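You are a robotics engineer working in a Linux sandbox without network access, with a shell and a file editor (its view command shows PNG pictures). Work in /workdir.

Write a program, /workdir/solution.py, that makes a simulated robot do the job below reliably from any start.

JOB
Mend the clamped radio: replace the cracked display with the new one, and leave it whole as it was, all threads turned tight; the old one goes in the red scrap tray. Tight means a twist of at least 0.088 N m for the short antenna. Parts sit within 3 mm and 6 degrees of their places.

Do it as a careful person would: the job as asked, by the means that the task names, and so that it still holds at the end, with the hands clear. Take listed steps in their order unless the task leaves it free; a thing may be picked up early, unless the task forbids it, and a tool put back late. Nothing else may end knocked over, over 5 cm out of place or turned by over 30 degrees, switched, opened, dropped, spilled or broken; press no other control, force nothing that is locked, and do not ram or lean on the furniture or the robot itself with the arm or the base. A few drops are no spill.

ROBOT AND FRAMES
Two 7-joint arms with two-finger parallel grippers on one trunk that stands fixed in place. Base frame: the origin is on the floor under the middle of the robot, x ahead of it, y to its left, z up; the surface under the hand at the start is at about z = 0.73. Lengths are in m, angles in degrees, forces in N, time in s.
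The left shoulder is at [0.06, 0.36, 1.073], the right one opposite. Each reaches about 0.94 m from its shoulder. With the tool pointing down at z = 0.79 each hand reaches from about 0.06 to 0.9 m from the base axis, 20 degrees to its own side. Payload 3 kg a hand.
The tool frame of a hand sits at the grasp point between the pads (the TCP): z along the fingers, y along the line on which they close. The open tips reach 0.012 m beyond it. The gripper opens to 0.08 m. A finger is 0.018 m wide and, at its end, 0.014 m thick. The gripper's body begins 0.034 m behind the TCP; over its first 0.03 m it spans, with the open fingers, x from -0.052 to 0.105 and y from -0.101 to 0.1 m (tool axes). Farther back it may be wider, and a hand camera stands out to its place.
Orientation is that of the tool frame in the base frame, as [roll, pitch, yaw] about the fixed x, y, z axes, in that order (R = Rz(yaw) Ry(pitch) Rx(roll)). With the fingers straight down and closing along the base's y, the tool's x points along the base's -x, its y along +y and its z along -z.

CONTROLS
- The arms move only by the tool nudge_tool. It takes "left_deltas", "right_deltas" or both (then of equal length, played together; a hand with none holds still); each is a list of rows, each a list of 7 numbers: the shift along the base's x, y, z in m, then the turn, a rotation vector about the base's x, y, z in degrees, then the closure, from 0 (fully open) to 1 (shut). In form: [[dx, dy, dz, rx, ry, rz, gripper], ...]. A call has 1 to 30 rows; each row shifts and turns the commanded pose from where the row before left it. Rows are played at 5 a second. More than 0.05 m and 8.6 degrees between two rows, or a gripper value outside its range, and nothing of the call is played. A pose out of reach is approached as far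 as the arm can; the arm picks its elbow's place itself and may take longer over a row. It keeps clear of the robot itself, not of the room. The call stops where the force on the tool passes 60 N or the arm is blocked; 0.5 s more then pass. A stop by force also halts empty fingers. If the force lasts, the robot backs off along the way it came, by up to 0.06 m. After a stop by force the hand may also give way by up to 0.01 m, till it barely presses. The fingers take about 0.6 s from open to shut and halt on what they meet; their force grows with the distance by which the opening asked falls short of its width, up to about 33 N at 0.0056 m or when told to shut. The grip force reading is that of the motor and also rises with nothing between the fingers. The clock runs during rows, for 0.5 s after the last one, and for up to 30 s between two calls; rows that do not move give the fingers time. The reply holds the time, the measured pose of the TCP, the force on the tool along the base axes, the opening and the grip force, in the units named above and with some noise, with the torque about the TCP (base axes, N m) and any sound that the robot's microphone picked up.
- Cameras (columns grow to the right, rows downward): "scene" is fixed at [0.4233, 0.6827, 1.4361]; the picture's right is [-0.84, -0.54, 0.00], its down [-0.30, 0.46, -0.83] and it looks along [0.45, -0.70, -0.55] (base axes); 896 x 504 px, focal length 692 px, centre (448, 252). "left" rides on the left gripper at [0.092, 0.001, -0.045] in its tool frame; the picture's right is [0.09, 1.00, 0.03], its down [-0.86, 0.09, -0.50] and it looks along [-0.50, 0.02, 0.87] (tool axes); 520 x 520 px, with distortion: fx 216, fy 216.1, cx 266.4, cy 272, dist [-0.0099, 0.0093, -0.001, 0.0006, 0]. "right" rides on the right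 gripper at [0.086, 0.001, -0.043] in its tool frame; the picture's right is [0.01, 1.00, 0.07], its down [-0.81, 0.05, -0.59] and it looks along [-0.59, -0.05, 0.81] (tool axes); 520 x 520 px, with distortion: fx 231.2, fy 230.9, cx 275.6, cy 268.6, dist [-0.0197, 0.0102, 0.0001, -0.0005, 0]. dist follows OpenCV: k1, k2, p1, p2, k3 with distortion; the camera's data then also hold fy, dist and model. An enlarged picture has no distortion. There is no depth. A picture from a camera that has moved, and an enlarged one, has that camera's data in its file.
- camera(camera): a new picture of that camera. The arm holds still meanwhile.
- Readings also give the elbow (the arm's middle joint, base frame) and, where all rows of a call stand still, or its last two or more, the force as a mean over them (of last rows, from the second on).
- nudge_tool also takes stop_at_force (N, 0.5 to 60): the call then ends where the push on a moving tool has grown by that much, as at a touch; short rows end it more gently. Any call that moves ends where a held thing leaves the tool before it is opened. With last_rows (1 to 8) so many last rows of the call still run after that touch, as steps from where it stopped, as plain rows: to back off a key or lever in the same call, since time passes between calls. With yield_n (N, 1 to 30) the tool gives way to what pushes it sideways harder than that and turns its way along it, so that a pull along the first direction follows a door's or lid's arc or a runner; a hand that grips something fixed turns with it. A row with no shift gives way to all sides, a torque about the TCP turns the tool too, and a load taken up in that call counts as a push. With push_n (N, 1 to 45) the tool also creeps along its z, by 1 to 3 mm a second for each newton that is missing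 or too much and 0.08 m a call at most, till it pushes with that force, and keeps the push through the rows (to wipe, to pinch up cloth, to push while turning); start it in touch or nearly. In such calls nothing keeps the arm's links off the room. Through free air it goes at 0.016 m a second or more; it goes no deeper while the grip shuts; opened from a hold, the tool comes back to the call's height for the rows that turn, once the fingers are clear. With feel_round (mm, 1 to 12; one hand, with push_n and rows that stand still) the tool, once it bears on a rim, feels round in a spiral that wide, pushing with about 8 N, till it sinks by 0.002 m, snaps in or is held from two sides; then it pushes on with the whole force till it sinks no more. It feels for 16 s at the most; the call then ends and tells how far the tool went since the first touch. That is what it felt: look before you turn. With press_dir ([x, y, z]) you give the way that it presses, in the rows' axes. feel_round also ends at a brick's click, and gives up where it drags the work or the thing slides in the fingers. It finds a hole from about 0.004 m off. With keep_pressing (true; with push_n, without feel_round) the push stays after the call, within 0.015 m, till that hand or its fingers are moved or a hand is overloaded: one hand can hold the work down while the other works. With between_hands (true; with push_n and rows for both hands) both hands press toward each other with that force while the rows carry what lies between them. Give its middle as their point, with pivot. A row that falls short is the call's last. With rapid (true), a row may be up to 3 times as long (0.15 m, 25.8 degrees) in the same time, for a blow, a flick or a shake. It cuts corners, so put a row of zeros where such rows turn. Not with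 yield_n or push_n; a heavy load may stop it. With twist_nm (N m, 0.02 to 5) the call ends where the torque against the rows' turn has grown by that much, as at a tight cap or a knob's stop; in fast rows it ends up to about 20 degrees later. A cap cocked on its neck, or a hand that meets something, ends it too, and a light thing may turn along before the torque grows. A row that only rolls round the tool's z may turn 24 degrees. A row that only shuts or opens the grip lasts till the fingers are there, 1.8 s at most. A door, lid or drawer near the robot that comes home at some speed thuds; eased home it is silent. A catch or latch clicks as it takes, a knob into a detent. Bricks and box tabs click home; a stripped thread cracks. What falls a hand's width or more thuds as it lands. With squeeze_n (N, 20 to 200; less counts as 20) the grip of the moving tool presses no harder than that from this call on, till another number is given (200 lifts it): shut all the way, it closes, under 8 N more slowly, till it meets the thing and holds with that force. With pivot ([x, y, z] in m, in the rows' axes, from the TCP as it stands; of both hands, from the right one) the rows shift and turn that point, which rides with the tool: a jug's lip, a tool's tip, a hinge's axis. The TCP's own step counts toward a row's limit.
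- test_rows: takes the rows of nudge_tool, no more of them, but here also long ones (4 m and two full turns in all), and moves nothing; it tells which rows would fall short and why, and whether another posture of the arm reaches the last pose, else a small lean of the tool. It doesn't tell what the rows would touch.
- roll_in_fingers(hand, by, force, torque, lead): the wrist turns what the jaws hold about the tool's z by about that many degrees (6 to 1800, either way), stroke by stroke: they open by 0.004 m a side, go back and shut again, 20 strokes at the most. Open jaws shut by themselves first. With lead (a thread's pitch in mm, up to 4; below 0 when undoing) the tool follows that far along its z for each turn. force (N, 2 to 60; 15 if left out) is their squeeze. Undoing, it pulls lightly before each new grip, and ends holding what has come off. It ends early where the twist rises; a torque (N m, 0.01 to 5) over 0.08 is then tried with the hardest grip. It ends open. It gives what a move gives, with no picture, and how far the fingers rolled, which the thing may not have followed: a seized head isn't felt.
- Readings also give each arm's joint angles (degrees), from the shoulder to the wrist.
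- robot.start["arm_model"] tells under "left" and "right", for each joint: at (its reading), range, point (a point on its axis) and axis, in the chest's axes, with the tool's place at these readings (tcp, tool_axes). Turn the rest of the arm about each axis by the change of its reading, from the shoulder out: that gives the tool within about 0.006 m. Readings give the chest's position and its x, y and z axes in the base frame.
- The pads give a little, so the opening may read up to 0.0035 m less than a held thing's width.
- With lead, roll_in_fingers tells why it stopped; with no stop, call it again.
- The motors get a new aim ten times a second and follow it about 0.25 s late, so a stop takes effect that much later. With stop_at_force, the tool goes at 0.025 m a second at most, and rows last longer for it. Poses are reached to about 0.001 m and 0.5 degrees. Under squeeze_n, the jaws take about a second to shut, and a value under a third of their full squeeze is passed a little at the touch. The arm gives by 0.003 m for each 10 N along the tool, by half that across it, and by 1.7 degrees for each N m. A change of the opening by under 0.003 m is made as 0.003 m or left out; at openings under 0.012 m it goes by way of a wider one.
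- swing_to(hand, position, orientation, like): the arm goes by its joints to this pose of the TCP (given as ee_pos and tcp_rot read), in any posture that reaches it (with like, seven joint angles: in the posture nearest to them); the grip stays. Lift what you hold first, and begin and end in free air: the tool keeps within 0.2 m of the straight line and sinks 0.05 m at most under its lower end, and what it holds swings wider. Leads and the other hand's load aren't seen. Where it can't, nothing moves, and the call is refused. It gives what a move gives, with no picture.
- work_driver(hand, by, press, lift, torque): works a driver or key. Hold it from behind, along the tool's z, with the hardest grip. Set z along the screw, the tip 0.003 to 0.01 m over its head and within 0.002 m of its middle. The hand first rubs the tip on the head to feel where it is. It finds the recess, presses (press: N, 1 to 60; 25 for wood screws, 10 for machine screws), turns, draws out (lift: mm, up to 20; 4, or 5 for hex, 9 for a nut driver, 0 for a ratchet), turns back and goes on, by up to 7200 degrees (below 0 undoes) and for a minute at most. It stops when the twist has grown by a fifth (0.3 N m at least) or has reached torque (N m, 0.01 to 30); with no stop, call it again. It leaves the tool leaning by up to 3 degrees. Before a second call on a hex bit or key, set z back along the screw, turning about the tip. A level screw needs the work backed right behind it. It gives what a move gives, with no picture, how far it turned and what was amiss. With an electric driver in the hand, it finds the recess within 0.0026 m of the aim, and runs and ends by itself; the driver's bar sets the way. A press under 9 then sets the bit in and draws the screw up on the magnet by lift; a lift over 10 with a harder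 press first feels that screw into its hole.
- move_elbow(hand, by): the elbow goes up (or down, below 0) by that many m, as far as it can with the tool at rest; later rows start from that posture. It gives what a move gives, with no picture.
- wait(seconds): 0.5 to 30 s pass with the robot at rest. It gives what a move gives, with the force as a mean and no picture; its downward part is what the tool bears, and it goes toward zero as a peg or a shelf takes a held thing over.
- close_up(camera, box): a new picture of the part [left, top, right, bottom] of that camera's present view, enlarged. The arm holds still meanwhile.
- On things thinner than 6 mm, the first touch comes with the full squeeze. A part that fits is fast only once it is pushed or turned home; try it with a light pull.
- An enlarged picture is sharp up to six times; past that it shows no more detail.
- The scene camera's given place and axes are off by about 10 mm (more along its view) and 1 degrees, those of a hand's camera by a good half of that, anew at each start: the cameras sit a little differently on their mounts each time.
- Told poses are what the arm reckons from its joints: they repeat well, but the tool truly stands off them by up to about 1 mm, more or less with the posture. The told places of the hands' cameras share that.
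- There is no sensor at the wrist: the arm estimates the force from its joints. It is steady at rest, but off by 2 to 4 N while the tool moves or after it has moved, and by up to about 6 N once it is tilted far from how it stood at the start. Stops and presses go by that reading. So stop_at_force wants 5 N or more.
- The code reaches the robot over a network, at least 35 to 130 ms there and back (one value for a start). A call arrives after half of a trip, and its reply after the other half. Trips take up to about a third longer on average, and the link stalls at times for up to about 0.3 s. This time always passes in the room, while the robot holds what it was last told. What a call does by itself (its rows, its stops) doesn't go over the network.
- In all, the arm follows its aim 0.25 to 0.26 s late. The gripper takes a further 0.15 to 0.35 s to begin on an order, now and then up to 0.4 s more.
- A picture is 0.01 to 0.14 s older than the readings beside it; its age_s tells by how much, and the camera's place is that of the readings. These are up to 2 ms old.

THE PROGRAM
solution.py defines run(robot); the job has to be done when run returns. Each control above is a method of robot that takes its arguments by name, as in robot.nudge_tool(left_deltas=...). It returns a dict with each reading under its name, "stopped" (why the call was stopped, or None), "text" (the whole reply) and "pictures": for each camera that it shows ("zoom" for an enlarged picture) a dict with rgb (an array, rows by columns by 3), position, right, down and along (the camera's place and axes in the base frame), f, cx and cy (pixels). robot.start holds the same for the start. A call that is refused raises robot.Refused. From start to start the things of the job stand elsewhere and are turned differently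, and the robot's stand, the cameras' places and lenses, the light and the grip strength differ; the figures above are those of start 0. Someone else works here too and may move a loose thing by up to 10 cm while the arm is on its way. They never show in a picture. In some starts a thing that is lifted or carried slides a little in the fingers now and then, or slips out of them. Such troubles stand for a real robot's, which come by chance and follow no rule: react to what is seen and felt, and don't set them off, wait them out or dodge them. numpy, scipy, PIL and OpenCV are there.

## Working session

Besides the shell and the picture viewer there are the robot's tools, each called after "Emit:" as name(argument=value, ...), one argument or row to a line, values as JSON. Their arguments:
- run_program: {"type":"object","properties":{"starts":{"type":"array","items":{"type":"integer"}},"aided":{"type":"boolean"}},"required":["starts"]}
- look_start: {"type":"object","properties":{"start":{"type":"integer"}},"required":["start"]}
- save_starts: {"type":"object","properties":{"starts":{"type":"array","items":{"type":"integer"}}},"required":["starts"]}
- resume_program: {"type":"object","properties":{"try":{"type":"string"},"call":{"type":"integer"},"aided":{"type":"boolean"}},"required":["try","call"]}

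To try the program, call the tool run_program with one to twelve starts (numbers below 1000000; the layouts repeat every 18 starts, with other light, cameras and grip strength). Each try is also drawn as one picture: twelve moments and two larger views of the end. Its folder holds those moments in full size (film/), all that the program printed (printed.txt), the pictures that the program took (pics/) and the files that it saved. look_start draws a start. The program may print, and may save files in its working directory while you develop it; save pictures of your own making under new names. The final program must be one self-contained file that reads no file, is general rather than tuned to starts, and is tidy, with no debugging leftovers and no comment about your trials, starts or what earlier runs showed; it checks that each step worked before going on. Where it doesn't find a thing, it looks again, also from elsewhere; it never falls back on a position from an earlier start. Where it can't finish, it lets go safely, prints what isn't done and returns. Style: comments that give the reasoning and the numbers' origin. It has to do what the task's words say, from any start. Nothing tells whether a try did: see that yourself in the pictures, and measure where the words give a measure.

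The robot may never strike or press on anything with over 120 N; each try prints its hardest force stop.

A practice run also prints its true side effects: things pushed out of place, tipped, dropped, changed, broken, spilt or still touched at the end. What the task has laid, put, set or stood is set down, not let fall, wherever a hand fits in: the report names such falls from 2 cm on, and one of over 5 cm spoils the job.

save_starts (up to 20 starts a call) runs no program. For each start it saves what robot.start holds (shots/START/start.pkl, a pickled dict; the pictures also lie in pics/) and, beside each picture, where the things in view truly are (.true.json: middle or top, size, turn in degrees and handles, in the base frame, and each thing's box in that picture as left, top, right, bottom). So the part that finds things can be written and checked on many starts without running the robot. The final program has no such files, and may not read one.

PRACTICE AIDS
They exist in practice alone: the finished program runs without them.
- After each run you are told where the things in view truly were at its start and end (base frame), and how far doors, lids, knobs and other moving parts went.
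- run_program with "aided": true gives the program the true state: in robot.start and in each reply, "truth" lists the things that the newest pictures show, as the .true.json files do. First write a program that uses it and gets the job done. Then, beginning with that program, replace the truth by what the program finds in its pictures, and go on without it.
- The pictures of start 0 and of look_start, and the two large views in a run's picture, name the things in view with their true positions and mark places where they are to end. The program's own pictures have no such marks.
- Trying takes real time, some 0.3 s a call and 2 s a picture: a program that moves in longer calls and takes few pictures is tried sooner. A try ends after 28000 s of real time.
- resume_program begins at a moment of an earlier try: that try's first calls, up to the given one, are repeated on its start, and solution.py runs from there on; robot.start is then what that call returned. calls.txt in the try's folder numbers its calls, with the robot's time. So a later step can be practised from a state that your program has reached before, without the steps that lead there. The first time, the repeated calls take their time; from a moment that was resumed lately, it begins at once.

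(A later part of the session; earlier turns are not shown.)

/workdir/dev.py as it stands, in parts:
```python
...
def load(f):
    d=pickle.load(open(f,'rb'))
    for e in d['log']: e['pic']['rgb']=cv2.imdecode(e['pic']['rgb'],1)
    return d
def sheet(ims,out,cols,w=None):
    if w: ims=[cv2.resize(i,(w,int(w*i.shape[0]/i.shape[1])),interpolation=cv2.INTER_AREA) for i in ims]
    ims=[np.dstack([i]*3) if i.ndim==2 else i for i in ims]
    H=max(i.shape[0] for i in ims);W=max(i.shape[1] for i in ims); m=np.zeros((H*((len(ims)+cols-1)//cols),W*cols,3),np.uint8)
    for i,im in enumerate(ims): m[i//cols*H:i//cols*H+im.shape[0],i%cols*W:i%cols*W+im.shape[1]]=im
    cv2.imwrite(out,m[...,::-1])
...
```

View /workdir/pics/a.png

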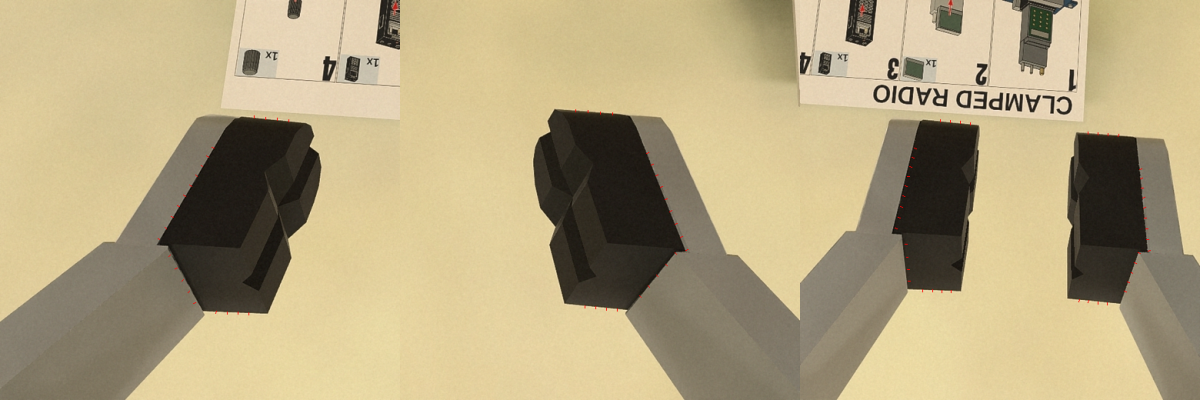

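```bash
cd /workdir && ls && cat x_base.py && cat dev.py
```

```text
dev.py
layouts.py
mont.py
pics
runs
sfm.pkl
shots
show.sh
solution.py
src
start0
t_pad0.py
t_pad1.py
t_sfm.py
x_base.py
import numpy as np, cv2, pickle
from scipy.spatial.transform import Rotation as Rot
def down(yaw,tilt=0):
    return Rot.from_euler('z',yaw,degrees=True)*Rot.from_euler('y',-tilt,degrees=True)*Rot.from_euler('xyz',[180,0,180],degrees=True)
class Hand:
    def __init__(s,robot,side):
        s.r=robot; s.side=side; s.g=0.; s.truth={}; s.take(robot.start); s.n=0
    def take(s,rep):
        s.rep=rep
        if rep.get('stopped') or rep.get('heard'): print('      !!',rep.get('time_s'),rep.get('stopped'),rep.get('heard'))
        for t in rep.get('truth') or []: s.truth[t['name']]=t
        if s.side+'_ee_pos' not in rep: return rep
        k=s.side+'_'
        s.p=np.array(rep[k+'ee_pos']); s.R=Rot.from_euler('xyz',rep[k+'tcp_rot'],degrees=True)
        s.F=np.array(rep[k+'wrist_force']); s.M=np.array(rep[k+'moment']); s.gap=rep[k+'finger_gap']; s.gf=rep[k+'grasp_force']; s.q=rep[k+'joint angles']
        return rep
    def say(s,m=''):
        print(f"{m:14s} t={s.rep.get('time_s')} p={s.p} rot={np.round((s.R*down(0).inv()).as_euler('xyz',degrees=True),1)} F={s.F} M={s.M} gap={s.gap} gf={s.gf} stop={s.rep['stopped']}", {k:v for k,v in s.rep.items() if not k.startswith(('left','right','chest')) and k not in('text','stopped','time_s','truth','pictures')})
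    def rows(s,rows,**kw):
        return s.take(s.r.nudge_tool(**{s.side+'_deltas':[[float(v) for v in r] for r in rows]},**kw))
    def move(s,p,R=None,g=None,step=0.04,rstep=8,**kw):
        R=R or s.R
        if g is not None: s.g=g
        d=np.array(p)-s.p; w=(R*s.R.inv()).as_rotvec(degrees=True)
        n=max(1,int(np.ceil(max(np.linalg.norm(d)/step,np.linalg.norm(w)/rstep))))
        left=n
        while left>0:
            m=min(30,left); left-=m
            rep=s.rows([[*(d/n),*(w/n),s.g]]*m,**kw)
            if rep['stopped']: break
        return rep
    def by(s,d,step=0.04,**kw):
        d=np.array(d,float); n=max(1,int(np.ceil(np.linalg.norm(d)/step)))
        return s.rows([[*(d/n),0,0,0,s.g]]*n,**kw)
    def grip(s,gap,n=3,**kw):
        s.g=1-gap/0.08
        return s.rows([[0,0,0,0,0,0,s.g]]*n,**kw)
    def pic(s,cam=None):
        rep=s.take(s.r.camera(camera=cam or s.side)); return list(rep['pictures'].values())[0]
    def zoom_at(s,P,half,cam=None):
        c=s.pic(cam) if cam!='scene' or not hasattr(s,'sc') else s.sc
        if cam=='scene': s.sc=c
        v=np.array(P)-c['position']; z=v@c['along']
        u=c['cx']+c['f']*(v@c['right'])/z; w=c['cy']+c['f']*(v@c['down'])/z; h=c['f']*half/z
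        H,W=c['rgb'].shape[:2]
        box=[max(0,u-h),max(0,w-h),min(W,u+h),min(H,w+h)]
        return s.take(s.r.close_up(camera=cam or s.side,box=[int(b) for b in box]))['pictures']['zoom']
    def T(s,*names):
        for n in names: print('   TRUE',{k:v for k,v in s.truth[n].items() if k!='box'})
    def settle(s,n=2): return s.rows([[0,0,0,0,0,0,s.g]]*n)
    def fine(s,p,R,g=None,**kw):
        s.move(p,R,g,**kw); s.settle(); s.move(p,R); s.settle()
import pickle,cv2,glob,numpy as np
def load(f):
    d=pickle.load(open(f,'rb'))
    for e in d['log']: e['pic']['rgb']=cv2.imdecode(e['pic']['rgb'],1)
    return d
def sheet(ims,out,cols,w=None):
    if w: ims=[cv2.resize(i,(w,int(w*i.shape[0]/i.shape[1])),interpolation=cv2.INTER_AREA) for i in ims]
    ims=[np.dstack([i]*3) if i.ndim==2 else i for i in ims]
    H=max(i.shape[0] for i in ims);W=max(i.shape[1] for i in ims); m=np.zeros((H*((len(ims)+cols-1)//cols),W*cols,3),np.uint8)
    for i,im in enumerate(ims): m[i//cols*H:i//cols*H+im.shape[0],i%cols*W:i%cols*W+im.shape[1]]=im
    cv2.imwrite(out,m[...,::-1])
def use(*names,into=None):
    import inspect
    g=into if into is not None else inspect.stack()[1][0].f_globals
    for f in sorted(glob.glob('/workdir/src/*.py')):
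        if not names or f.split('/')[-1][0] in names[0]: exec(compile(open(f).read(),f,'exec'),g)
def sets(pat='runs/01[01]_*/data.pkl'): return sorted(glob.glob(pat),key=lambda f:int(f.split('start')[1].split('/')[0]))
np.set_printoptions(precision=4,suppress=True,linewidth=200)
def draw(view,shape,pts,g,im=None,col=(255,0,0),sp=0.0015):
    im=view.rgb.copy() if im is None else im
    o=g['Outline'](view,shape,pts,sp)
    for u,n in zip(view.project(o.points(pts)),o.outward):
        cv2.line(im,tuple(np.round(u).astype(int).tolist()),tuple(np.round(u+3*n).astype(int).tolist()),col,1)
    return im
```

```bash
cd /workdir && cat src/a_geometry.py src/b_fit.py && cat t_pad1.py && cat t_sfm.py && cat mont.py show.sh layouts.py
```

```text
"""Mend the clamped radio: strip it, swap its display and build it up again."""
import itertools

import cv2
import numpy as np
from scipy import ndimage
from scipy.spatial.transform import Rotation

X, Y, Z = np.eye(3)


class Failed(Exception):
    """A step did not work, also after trying again."""


# ---------------------------------------------------------------------------
# Poses (4 x 4 matrices; metres and degrees)
# ---------------------------------------------------------------------------

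def pose(place=(0, 0, 0), turn=(0, 0, 0)):
    """A pose from a place and a rotation vector."""
    T = np.eye(4)
    T[:3, :3] = cv2.Rodrigues(np.radians(np.asarray(turn, float)))[0]
    T[:3, 3] = place
    return T


def inv(T):
    out = np.eye(4)
    out[:3, :3] = T[:3, :3].T
    out[:3, 3] = -T[:3, :3].T @ T[:3, 3]
    return out


def apply(T, points):
    return np.asarray(points) @ T[:3, :3].T + T[:3, 3]


def shifted(T, by):
    return pose(by) @ T


def at_height(T, z):
    return shifted(T, (z - T[2, 3]) * Z)


def turn_between(A, B):
    """The rotation vector, in base axes, that turns A into B."""
    return Rotation.from_matrix(B[:3, :3] @ A[:3, :3].T).as_rotvec(degrees=True)


def apart(A, B):
    """Distance and angle between two poses."""
    return np.linalg.norm(A[:3, 3] - B[:3, 3]), np.linalg.norm(turn_between(A, B))


def heading(vector):
    return np.degrees(np.arctan2(vector[1], vector[0]))


def wrap(angle):
    return (angle + 180) % 360 - 180


def tool_pose(place, yaw=0.0, tilt=0.0):
    """Fingers down with the camera looking toward yaw; tilt swings them that way too."""
    return pose(place, yaw * Z) @ pose(turn=(180 - tilt) * Y)


# ---------------------------------------------------------------------------
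# Pictures
# ---------------------------------------------------------------------------

class View:
    """A picture with its camera: T has the picture's right, down and along as axes."""

    def __init__(self, picture, correction=np.eye(4)):
        self.rgb = np.asarray(picture["rgb"], np.uint8)
        axes = np.column_stack([picture[k] for k in ("right", "down", "along")])
        told = pose(picture["position"])
        told[:3, :3] = Rotation.from_matrix(axes).as_matrix()
        self.T = told @ correction
        self.f = np.array([picture["f"], picture.get("fy", picture["f"])], float)
        # The camera's data count from the picture's corner, arrays from a pixel's middle.
        self.centre = np.array([picture["cx"], picture["cy"]]) - 0.5
        self.dist = picture.get("dist")
        self.size = np.array(self.rgb.shape[1::-1])
        self.usable = np.zeros(self.rgb.shape[:2], np.uint8)
        self.usable[3:-3, 3:-3] = 1
        self.channels = {}

    def channel(self, name):
        """An image that is higher, by some tenths, on things of this colour."""
        if name not in self.channels:
            r, g, b = cv2.split(cv2.GaussianBlur(self.rgb.astype(np.float32), (0, 0), 0.7))
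            grey = (r + g + b) / 3
            if name in ("dark", "light"):
                image = np.sqrt(grey / 255) * (1 if name == "light" else -1)
            else:
                excess = {"red": r - np.maximum(g, b), "green": g - np.maximum(r, b), "blue": b - r}
                image = 0.5 * excess[name] / (grey + 30)  # the 30 keeps the grain of black quiet
            self.channels[name] = image
        return self.channels[name]

    def hide(self, points, margin=0.001):
        """Leave out what lies behind a convex body given by its corners."""
        hull = cv2.convexHull(np.round(self.project(points)).astype(np.int32))
        cv2.fillConvexPoly(self.usable, hull, 0)
        width = 1 + 2 * int(np.ceil(margin * self.scale_at(np.mean(points, 0))))
        cv2.polylines(self.usable, [hull], True, 0, width)

    def project(self, points):
        local = apply(inv(self.T), points)
        xy = local[..., :2] / np.maximum(local[..., 2:], 1e-3)
        if self.dist is not None:
            k1, k2, p1, p2, k3 = self.dist
            x, y = xy[..., 0], xy[..., 1]
            r2 = np.minimum(x * x + y * y, 4.0)  # the polynomial holds inside the picture only
            gain = 1 + r2 * (k1 + r2 * (k2 + r2 * k3))
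            xy = np.stack([x * gain + 2 * p1 * x * y + p2 * (r2 + 2 * x * x),
                           y * gain + 2 * p2 * x * y + p1 * (r2 + 2 * y * y)], -1)
        return np.clip(xy * self.f + self.centre, -1e4, 1e4)

    def rays(self, pixels):
        xy = (np.asarray(pixels, float).reshape(-1, 2) - self.centre) / self.f
        if self.dist is not None:
            xy = cv2.undistortPoints(xy[:, None], np.eye(3), np.array(self.dist, float))[:, 0]
        rays = np.column_stack([xy, np.ones(len(xy))]) @ self.T[:3, :3].T
        return rays / np.linalg.norm(rays, axis=1, keepdims=True)

    def on_level(self, pixels, z):
        """Where the rays through these pixels meet the height z."""
        rays = self.rays(pixels)
        return self.T[:3, 3] + rays * ((z - self.T[2, 3]) / np.minimum(rays[:, 2:], -1e-3))

    def scale_at(self, point):
        """Pixels per metre at a point."""
        return self.f[0] / max(apply(inv(self.T), point)[2], 0.02)


def sample(image, pixels, outside=0.0):
    """An image's values at pixels of any array shape, interpolated."""
    flat = np.asarray(pixels, np.float32).reshape(-1, 2)
    count = len(flat)
    width = min(max(count, 1), 4096)  # remap takes no more than 32767 a side
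    flat = np.pad(flat, ((0, -max(count, 1) % width + (count == 0)), (0, 0)))
    values = cv2.remap(image, flat.reshape(-1, width, 2), None, cv2.INTER_LINEAR,
                       borderValue=(outside,) * 3)
    return values.reshape(-1, *image.shape[2:])[:count].reshape(*np.shape(pixels)[:-1], *image.shape[2:])


# ---------------------------------------------------------------------------
# Fitting a model's edges to pictures
# ---------------------------------------------------------------------------

class Shape:
    """Convex solids, seen by their silhouettes, and flat marks, seen by their borders."""

    def __init__(self):
        self.points = np.zeros((0, 3))
        self.solids = []
        self.marks = []

    def add(self, points):
        first = len(self.points)
        self.points = np.vstack([self.points, points])
        return np.arange(first, len(self.points))

    def solid(self, points, colour):
        """With no colour the solid only hides the others."""
        self.solids.append((self.add(points), colour))

    def mark(self, points, colour, closed=True):
        """The corners run anticlockwise as seen from outside; two make a lone edge."""
        self.marks.append((self.add(points), colour, closed))

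    def join(self, other, T):
        index = self.add(apply(T, other.points))
        self.solids += [(index[i], colour) for i, colour in other.solids]
        self.marks += [(index[i], colour, closed) for i, colour, closed in other.marks]


def within(hull, pixels):
    """Which pixels lie inside a convex polygon that runs anticlockwise in the picture."""
    sides = np.roll(hull, -1, 0) - hull
    away = pixels[:, None] - hull
    return (sides[:, 0] * away[..., 1] - sides[:, 1] * away[..., 0] <= 0).all(1)


class Outline:
    """Samples along the edges of a placed shape that one view should show."""

    def __init__(self, view, shape, points, spacing):
        pixels = view.project(points).astype(np.float32)
        hulls = [i[cv2.convexHull(pixels[i], clockwise=True, returnPoints=False)[:, 0]]
                 for i, _ in shape.solids]
        paths = [(np.append(hull, hull[0]), colour, n)
                 for n, (hull, (_, colour)) in enumerate(zip(hulls, shape.solids)) if colour]
        for i, colour, closed in shape.marks:
            normal = np.cross(points[i[1]] - points[i[0]], points[i[-1]] - points[i[1]])
            sight = view.T[:3, 3] - points[i[0]]
            if normal @ sight >= 0.15 * np.linalg.norm(normal) * np.linalg.norm(sight):
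                paths.append((np.append(i, i[0]) if closed else i, colour, None))
        self.view = view
        self.scale = view.scale_at(points.mean(0))
        rows, self.colours = [np.zeros((0, 8))], sorted({colour for _, colour, _ in paths})
        for path, colour, own in paths:
            steps = np.diff(pixels[path], axis=0)
            lengths = np.linalg.norm(steps, axis=1) + 1e-6
            ends = np.cumsum(lengths)
            count = int(np.clip(ends[-1] / (spacing * self.scale), 4, 400))
            along = (np.arange(count) + 0.5) * ends[-1] / count
            k = np.searchsorted(ends, along)
            share = 1 - (ends[k] - along) / lengths[k]
            at = pixels[path[k]] + share[:, None] * steps[k]
            outward = np.column_stack([-steps[k, 1], steps[k, 0]]) / lengths[k, None]
            keep = sample(view.usable, at) > 0
            if own is not None:
                for n, hull in enumerate(hulls):
                    if n != own:
                        keep &= ~within(pixels[hull], at + 2 * outward)
            rows.append(np.column_stack([path[k], path[k + 1], share, at, outward,
                                         np.full(count, self.colours.index(colour))])[keep])
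        rows = np.vstack(rows)
        self.first, self.second = rows[:, 0].astype(int), rows[:, 1].astype(int)
        self.share, self.outward, self.colour = rows[:, 2:3], rows[:, 5:7], rows[:, 7]

    def __len__(self):
        return len(self.first)

    def points(self, corners):
        return corners[self.first] * (1 - self.share) + corners[self.second] * self.share

    def values(self, pixels):
        """Each sample's own colour channel at pixels of shape (..., samples, 2)."""
        out = np.zeros(pixels.shape[:-1], np.float32)
        for n, colour in enumerate(self.colours):
            mine = self.colour == n
            out[..., mine] = sample(self.view.channel(colour), pixels[..., mine, :], np.nan)
        return out

    def nearest_edges(self, corners, reach):
        """The best edge across each sample, and whether it is a clear one."""
        at = self.view.project(self.points(corners))
        half = max(3, int(reach * self.scale))
        offsets = np.arange(-half - 2, half + 3)
        across = at + offsets[:, None, None] * self.outward
        side = self.outward[:, ::-1] * (1.5, -1.5)
        profile = sum(self.values(across + n * side) for n in (-1, 0, 1)) / 3
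        drop = np.nan_to_num(profile[:-2] - profile[2:])
        drop *= sample(self.view.usable, across[1:-1])
        nearness = 1 - 0.5 * (offsets[2:-2, None] / half) ** 2
        best = 1 + np.argmax(drop[1:-1] * nearness, axis=0)
        before, peak, after = (drop[best + n, np.arange(len(at))] for n in (-1, 0, 1))
        fine = np.clip(0.5 * (after - before) / np.maximum(2 * peak - before - after, 1e-6), -1, 1)
        clear = (peak > 0.025) & (peak >= before) & (peak >= after)  # grain gives up to 0.015
        return at + (offsets[1 + best] + fine)[:, None] * self.outward, clear


def score_shifts(views, shape, points, shifts, slack, spacing=0.003):
    """How well the shape, moved by each shift, shows in the views: 0 not at all, 1 fully.

    Its colour has to fall off from slack inside each edge to slack outside of it.
    """
    total, count = np.zeros(len(shifts)), 0
    for view in views:
        outline = Outline(view, shape, points, spacing)
        if len(outline):
            at = view.project(outline.points(points) + shifts[:, None])
            step = outline.outward * max(1.5, slack * outline.scale)
            drop = np.nan_to_num(outline.values(at - step) - outline.values(at + step))
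            total += np.tanh(drop / 0.12).sum(1)
            count += len(outline)
    return total / max(count, 12)


def fit(scenes, start, spread, reaches):
    """Least-squares fit of parameters to edges, searched in ever narrower bands.

    Each scene is (view, shape, place), where place(parameters) gives the shape's
    points in the base frame. spread is how far each parameter may lie from start.
    Returns the parameters and the share of the samples that lie on an edge.
    """
    start, spread = np.asarray(start, float), np.asarray(spread, float)
    x, support = np.zeros(len(start)), 0.0
    for reach in reaches:
        matches, clear = [], []
        for view, shape, place in scenes:
            corners = place(start + x * spread)
            outline = Outline(view, shape, corners, 0.001)
            if len(outline):
                edges, good = outline.nearest_edges(corners, reach)
                matches.append((outline, place, edges))
                clear.append(good)
        if sum(map(len, clear)) < 10:
            return start, 0.0
        clear = np.concatenate(clear)

        def misfit(x):
            return np.concatenate([
                ((o.view.project(o.points(place(start + x * spread))) - edges) * o.outward).sum(1) / o.scale
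                for o, place, edges in matches])

        error = misfit(x)
        slopes = np.column_stack([(misfit(x + 0.01 * e) - error) / 0.01 for e in np.eye(len(x))])
        step = np.zeros(len(x))
        for width in reach * np.array([0.6, 0.4, 0.25, 0.25, 0.25]):
            # An edge is good to about 0.15 mm; far ones belong to something else.
            weight = clear / (1 + ((error + slopes @ step) / width) ** 2) ** 2 / 0.00015 ** 2
            step = np.linalg.solve(slopes.T * weight @ slopes + np.eye(len(x)),
                                   -slopes.T @ (weight * error) - x)
        x = x + step
        support = np.mean(clear & (np.abs(error + slopes @ step) < 0.6 * reach))
    return start + x * spread, support


def grid(*axes):
    return np.stack(np.meshgrid(*axes, indexing="ij"), -1).reshape(-1, len(axes))


def span(half, step):
    count = int(round(half / step))
    return np.arange(-count, count + 1) * step
from dev import *; use('ab')
S=pickle.load(open('sfm.pkl','rb'))
G0=np.array([[7.5,0.5,10.3],[7.5,7,10.3],[9,8,6],[9,8,-6],[8,7,-6.5],[-7,7,-6.5],[-8,6.3,-6.5],[-8,0.7,-6.5]])
def pts(G,gap): return np.vstack([((G[n]/1000+[0,gap/2,0])*[1,s,1])[::-s] for n,s in enumerate((-1,1))])
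G=np.array([G0,G0]); sh=Shape()
for a in pts(G,0.08).reshape(-1,2,3): sh.mark(a,'dark',False)
D=[]
for f in sets():
    if 'start1/' in f: continue
    d=load(f); x=S[f]; vs=[]
    for e in d['log']:
        if e['side']=='left' and e['tag']=='pad':
            v=View(e['pic'],pose(x[:3]/1000,x[3:])); T=pose(e['p']); T[:3,:3]=e['R']; v.T=inv(T)@v.T; vs.append((v,e['gap']))
    for v,_ in vs: v.T=vs[0][0].T
    D.append(vs)
C=[]
for vs in D:
    sft=grid(span(.004,.001),span(.002,.001),span(.004,.001)); sc=sum(score_shifts([v],sh,pts(G,g),sft,0.001,0.001) for v,g in vs)
    C.append([*sft[sc.argmax()],0,0,0])
C=np.array(C)
for it in range(6):
    xs,q=fit([(v,sh,lambda x,g=g,c=c:apply(pose(c[:3],c[3:]),pts(x.reshape(2,8,3),g))) for vs,c in zip(D,C) for v,g in vs],G.ravel(),np.ones(48),[0.001,0.0005] if it==0 else [0.0003]); G=xs.reshape(2,8,3)
    Q=[]
    for n,vs in enumerate(D):
        C[n],q=fit([(v,sh,lambda c,g=g:apply(pose(c[:3],c[3:]),pts(G,g))) for v,g in vs],[*C[n,:3],0,0,0],[.003]*3+[0.02 if it<5 else 2]*3,[0.0006,0.0003,0.0003]); Q.append(q)
    m=np.median(C[:,:3],0); C[:,:3]-=m; G=G+m*1000*np.array([[[1,-1,1]],[[1,1,1]]])
print(np.round(np.column_stack([C*[1000,1000,1000,1,1,1],Q]),2)); print(np.round(np.hstack(G),2))
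sheet([draw(v,sh,apply(pose(C[n,:3],C[n,3:]),pts(G,g)),globals()) for n in (0,) for v,g in D[n]],'pics/a.png',3,400)
from dev import *; use('a')
from scipy.optimize import least_squares
out={}
sift=cv2.SIFT_create(2500,contrastThreshold=0.02,enable_precise_upscale=True)
for f in sets():
    d=load(f); E=[e for e in d['log'] if e['side']=='left']
    V=[View(e['pic']) for e in E]; K=[sift.detectAndCompute(cv2.cvtColor(v.rgb,cv2.COLOR_RGB2GRAY),None) for v in V]
    M=[]
    for i,j in itertools.combinations(range(len(V)),2):
        if np.linalg.norm(V[i].T[:3,3]-V[j].T[:3,3])<0.03 or K[i][1] is None or K[j][1] is None or min(len(K[i][0]),len(K[j][0]))<3: continue
        m=[a for a,b in cv2.BFMatcher().knnMatch(K[i][1],K[j][1],k=2) if a.distance<0.75*b.distance]
        if len(m)<5: continue
        a=V[i].rays([K[i][0][x.queryIdx].pt for x in m])@V[i].T[:3,:3]; b=V[j].rays([K[j][0][x.trainIdx].pt for x in m])@V[j].T[:3,:3]
        k=(a*b).sum(1)<np.cos(0.02); M.append((i,j,a[k],b[k]))
    def res(x):
        C=pose(x[:3]/1000,x[3:]); r=[]
        for i,j,a,b in M:
            A=V[i].T@C;B=V[j].T@C; ra=a@A[:3,:3].T; rb=b@B[:3,:3].T; t=B[:3,3]-A[:3,3]; t/=np.linalg.norm(t)
            na=np.cross(t,ra); nb=np.cross(t,rb)
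            r.append((na*rb).sum(1)/np.sqrt((na**2).sum(1)/V[j].f[0]**2+(nb**2).sum(1)/V[i].f[0]**2))
        return np.concatenate(r)
    x=np.zeros(6)
    for s in (4,1.5,0.5): x=least_squares(res,x,loss='cauchy',f_scale=s).x
    r=res(x); print(f,x,len(r),(abs(r)<1).sum(),np.median(abs(r[abs(r)<2])))
    out[f]=x
pickle.dump(out,open('sfm.pkl','wb'))
import sys
from PIL import Image, ImageDraw
def mont(files,out,cols,w=None,crop=None):
    ims=[Image.open(f).convert('RGB') for f in files]
    if crop: ims=[i.crop(crop) for i in ims]
    W=w or ims[0].width; H=int(ims[0].height*W/ims[0].width)
    m=Image.new('RGB',(W*cols,H*((len(ims)+cols-1)//cols)))
    for i,im in enumerate(ims):
        im=im.resize((W,H),Image.LANCZOS); ImageDraw.Draw(im).text((3,3),files[i][-34:],fill=(255,255,0))
        m.paste(im,(i%cols*W,i//cols*H))
    m.save(out)
if __name__=='__main__':
    mont(sys.argv[4:],sys.argv[1],int(sys.argv[2]),int(sys.argv[3]))
#!/bin/bash
grep -v 'as far along as the tool got None' $1/printed.txt | sed 's/stop=None//; s/{}//; s/  */ /g; s/stop=stopped.*/STOP/; s/ M=[^]]*]//; s/{.stops so.*//; s/ gf=[0-9.]*//' | cut -c1-200
import json,pickle,glob,os,numpy as np
ss=sorted((int(os.path.basename(p)) for p in glob.glob('shots/*')),key=lambda s:(s%18,s))
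for s in ss:
    try: t=json.load(open(f'shots/{s}/pics/000_scene.true.json'))
    except Exception as e: print(s%18,s,'none'); continue
    T={x['name']:x for x in t['things']}
    def g(n,k='centre'):
        if n not in T: return '-'
        c=T[n][k]; return f"{c[0]:.2f},{c[1]:5.2f} y{T[n]['yaw']:5.0f} L{np.hypot(c[0]-.06,c[1]-.36):.2f} R{np.hypot(c[0]-.06,c[1]+.36):.2f}"
    h=T.get('radio housing')
    print(f"{s%18:2d} {s:3d} radio {g('radio housing')} {h and h['size']} top {h and h['foot_top_z'][1]} | new {g('new display')} | tray {g('red scrap tray','top')}")
```

View /workdir/start0/pics/000_scene.png

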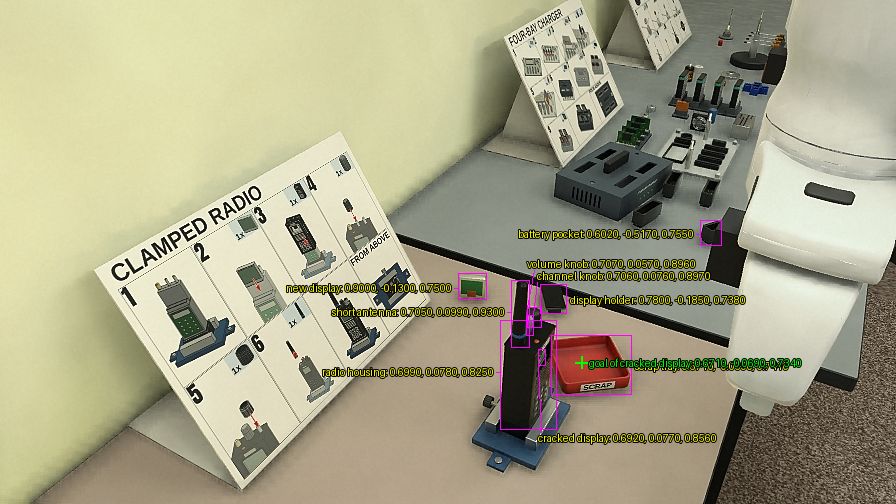

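```bash
cd /workdir && python -c "
from dev import *
d=load('runs/011_start3/data.pkl')
for e in d['log']: print(e['tag'],e['side'],e['pic']['rgb'].shape,e['gap'],e['pic']['f'],e['pic'].get('age_s'))
sheet([e['pic']['rgb'] for e in d['log']],'pics/a.png',5,340)
"; cat solution.py | tail -50; ls runs
```

```text
pad right (520, 520, 3) 0.0799 848.8 0.016
pad right (520, 520, 3) 0.0799 856.6 0.042
pad right (520, 520, 3) 0.0161 741.3 0.021
survey right (520, 520, 3) 0.0799 219.3 0.043
survey right (520, 520, 3) 0.0799 219.3 0.042
pad left (520, 520, 3) 0.0799 818.2 0.025
pad left (520, 520, 3) 0.0799 809.0 0.038
pad left (520, 520, 3) 0.0162 709.0 0.027
survey left (520, 520, 3) 0.0799 216.1 0.037
survey left (520, 520, 3) 0.0799 216.1 0.03
survey left (520, 520, 3) 0.0799 216.1 0.016
survey left (520, 520, 3) 0.0799 216.1 0.032
radio left (520, 520, 3) 0.0799 749.3 0.036
radio left (520, 520, 3) 0.0799 754.2 0.02
radio left (520, 520, 3) 0.0799 749.3 0.016
display left (520, 520, 3) 0.0799 1174.8 0.019
display left (520, 520, 3) 0.0799 1754.2 0.017
        left=n
        while left>0:
            m=min(30,left); left-=m
            rep=s.rows([[*(d/n),*(w/n),s.g]]*m,**kw)
            if rep['stopped']: break
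        return rep
    def by(s,d,step=0.04,**kw):
        d=np.array(d,float); n=max(1,int(np.ceil(np.linalg.norm(d)/step)))
        return s.rows([[*(d/n),0,0,0,s.g]]*n,**kw)
    def grip(s,gap,n=3,**kw):
        s.g=1-gap/0.08
        return s.rows([[0,0,0,0,0,0,s.g]]*n,**kw)
    def pic(s,cam=None):
        rep=s.take(s.r.camera(camera=cam or s.side)); return list(rep['pictures'].values())[0]
    def zoom_at(s,P,half,cam=None):
        c=s.pic(cam) if cam!='scene' or not hasattr(s,'sc') else s.sc
        if cam=='scene': s.sc=c
        v=np.array(P)-c['position']; z=v@c['along']
        u=c['cx']+c['f']*(v@c['right'])/z; w=c['cy']+c['f']*(v@c['down'])/z; h=c['f']*half/z
        H,W=c['rgb'].shape[:2]
        box=[max(0,u-h),max(0,w-h),min(W,u+h),min(H,w+h)]
        return s.take(s.r.close_up(camera=cam or s.side,box=[int(b) for b in box]))['pictures']['zoom']
    def T(s,*names):
        for n in names: print('   TRUE',{k:v for k,v in s.truth[n].items() if k!='box'})
    def settle(s,n=2): return s.rows([[0,0,0,0,0,0,s.g]]*n)
    def fine(s,p,R,g=None,**kw):
        s.move(p,R,g,**kw); s.settle(); s.move(p,R); s.settle()
def run(robot):
    L=Hand(robot,'left'); Rh=Hand(robot,'right'); log=[]
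    def keep(h,tag,c):
        c=dict(c); c['rgb']=cv2.imencode('.png',c['rgb'])[1]
        log.append(dict(tag=tag,side=h.side,pic=c,p=h.p,R=h.R.as_matrix(),gap=h.gap,q=h.q))
    for h,sg in ((Rh,-1),(L,1)):
        h.take(robot.wait(seconds=0.5))
        h.move([0.5,0.28*sg,1.13],down(0,20)); h.settle()
        for y in (-0.046,0.046): keep(h,'pad',h.zoom_at(h.p+h.R.apply([0,y,-0.003]),0.026))
        h.grip(0.016,n=2); keep(h,'pad',h.zoom_at(h.p+h.R.apply([0,0,-0.003]),0.03))
        poses=[([0.45,-0.22,1.12],15,0),([0.72,-0.25,1.12],70,0)] if sg<0 else [([0.45,0.25,1.12],-15,0),([0.72,0.25,1.12],-70,0),([0.68,0.02,1.12],-20,-15),([0.5,0.0,1.12],0,0)]
        for p,yaw,tilt in poses:
            h.move(p,down(yaw,tilt),g=0); h.settle(); keep(h,'survey',h.pic())
        if sg<0: h.move([0.35,-0.42,1.12],down(0))
    if 'short antenna' in L.truth:
        a=L.truth['short antenna']; yaw=a['yaw']+90; k=L.truth['radio housing']
        A=np.array([*k['centre'][:2],a['foot_top_z'][1]]); top=np.array([*k['centre'][:2],k['foot_top_z'][1]])
        for dy in (40,-40,-100):
            R=down(yaw+dy); L.move(A+[0,0,0.03]+R.apply([0.05,0,0]),R); L.settle(); keep(L,'radio',L.zoom_at(top-[0,0,0.01],0.075))
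        d=L.truth['new display']; D=np.array(d['centre'])
        keep(L,'display',L.zoom_at(D,0.06))
        R=down(np.degrees(np.arctan2(D[1]-0.36,D[0]-0.06))); L.move(np.array([*D[:2],A[2]+0.03])+R.apply([0.2,0,0]),R); L.settle(); keep(L,'display',L.zoom_at(D,0.06))
    pickle.dump(dict(log=log,truth={**Rh.truth,**L.truth},start={k:v for k,v in robot.start.items() if k!='pictures'}),open('data.pkl','wb'))
002_start0
004_start3
005_start3
006_start3
007_start3
008_start25
009_start25
010_start0
010_start1
010_start14
010_start15
011_start10
011_start11
011_start12
011_start16
011_start17
011_start2
011_start3
011_start4
011_start5
011_start6
011_start8
011_start9
```

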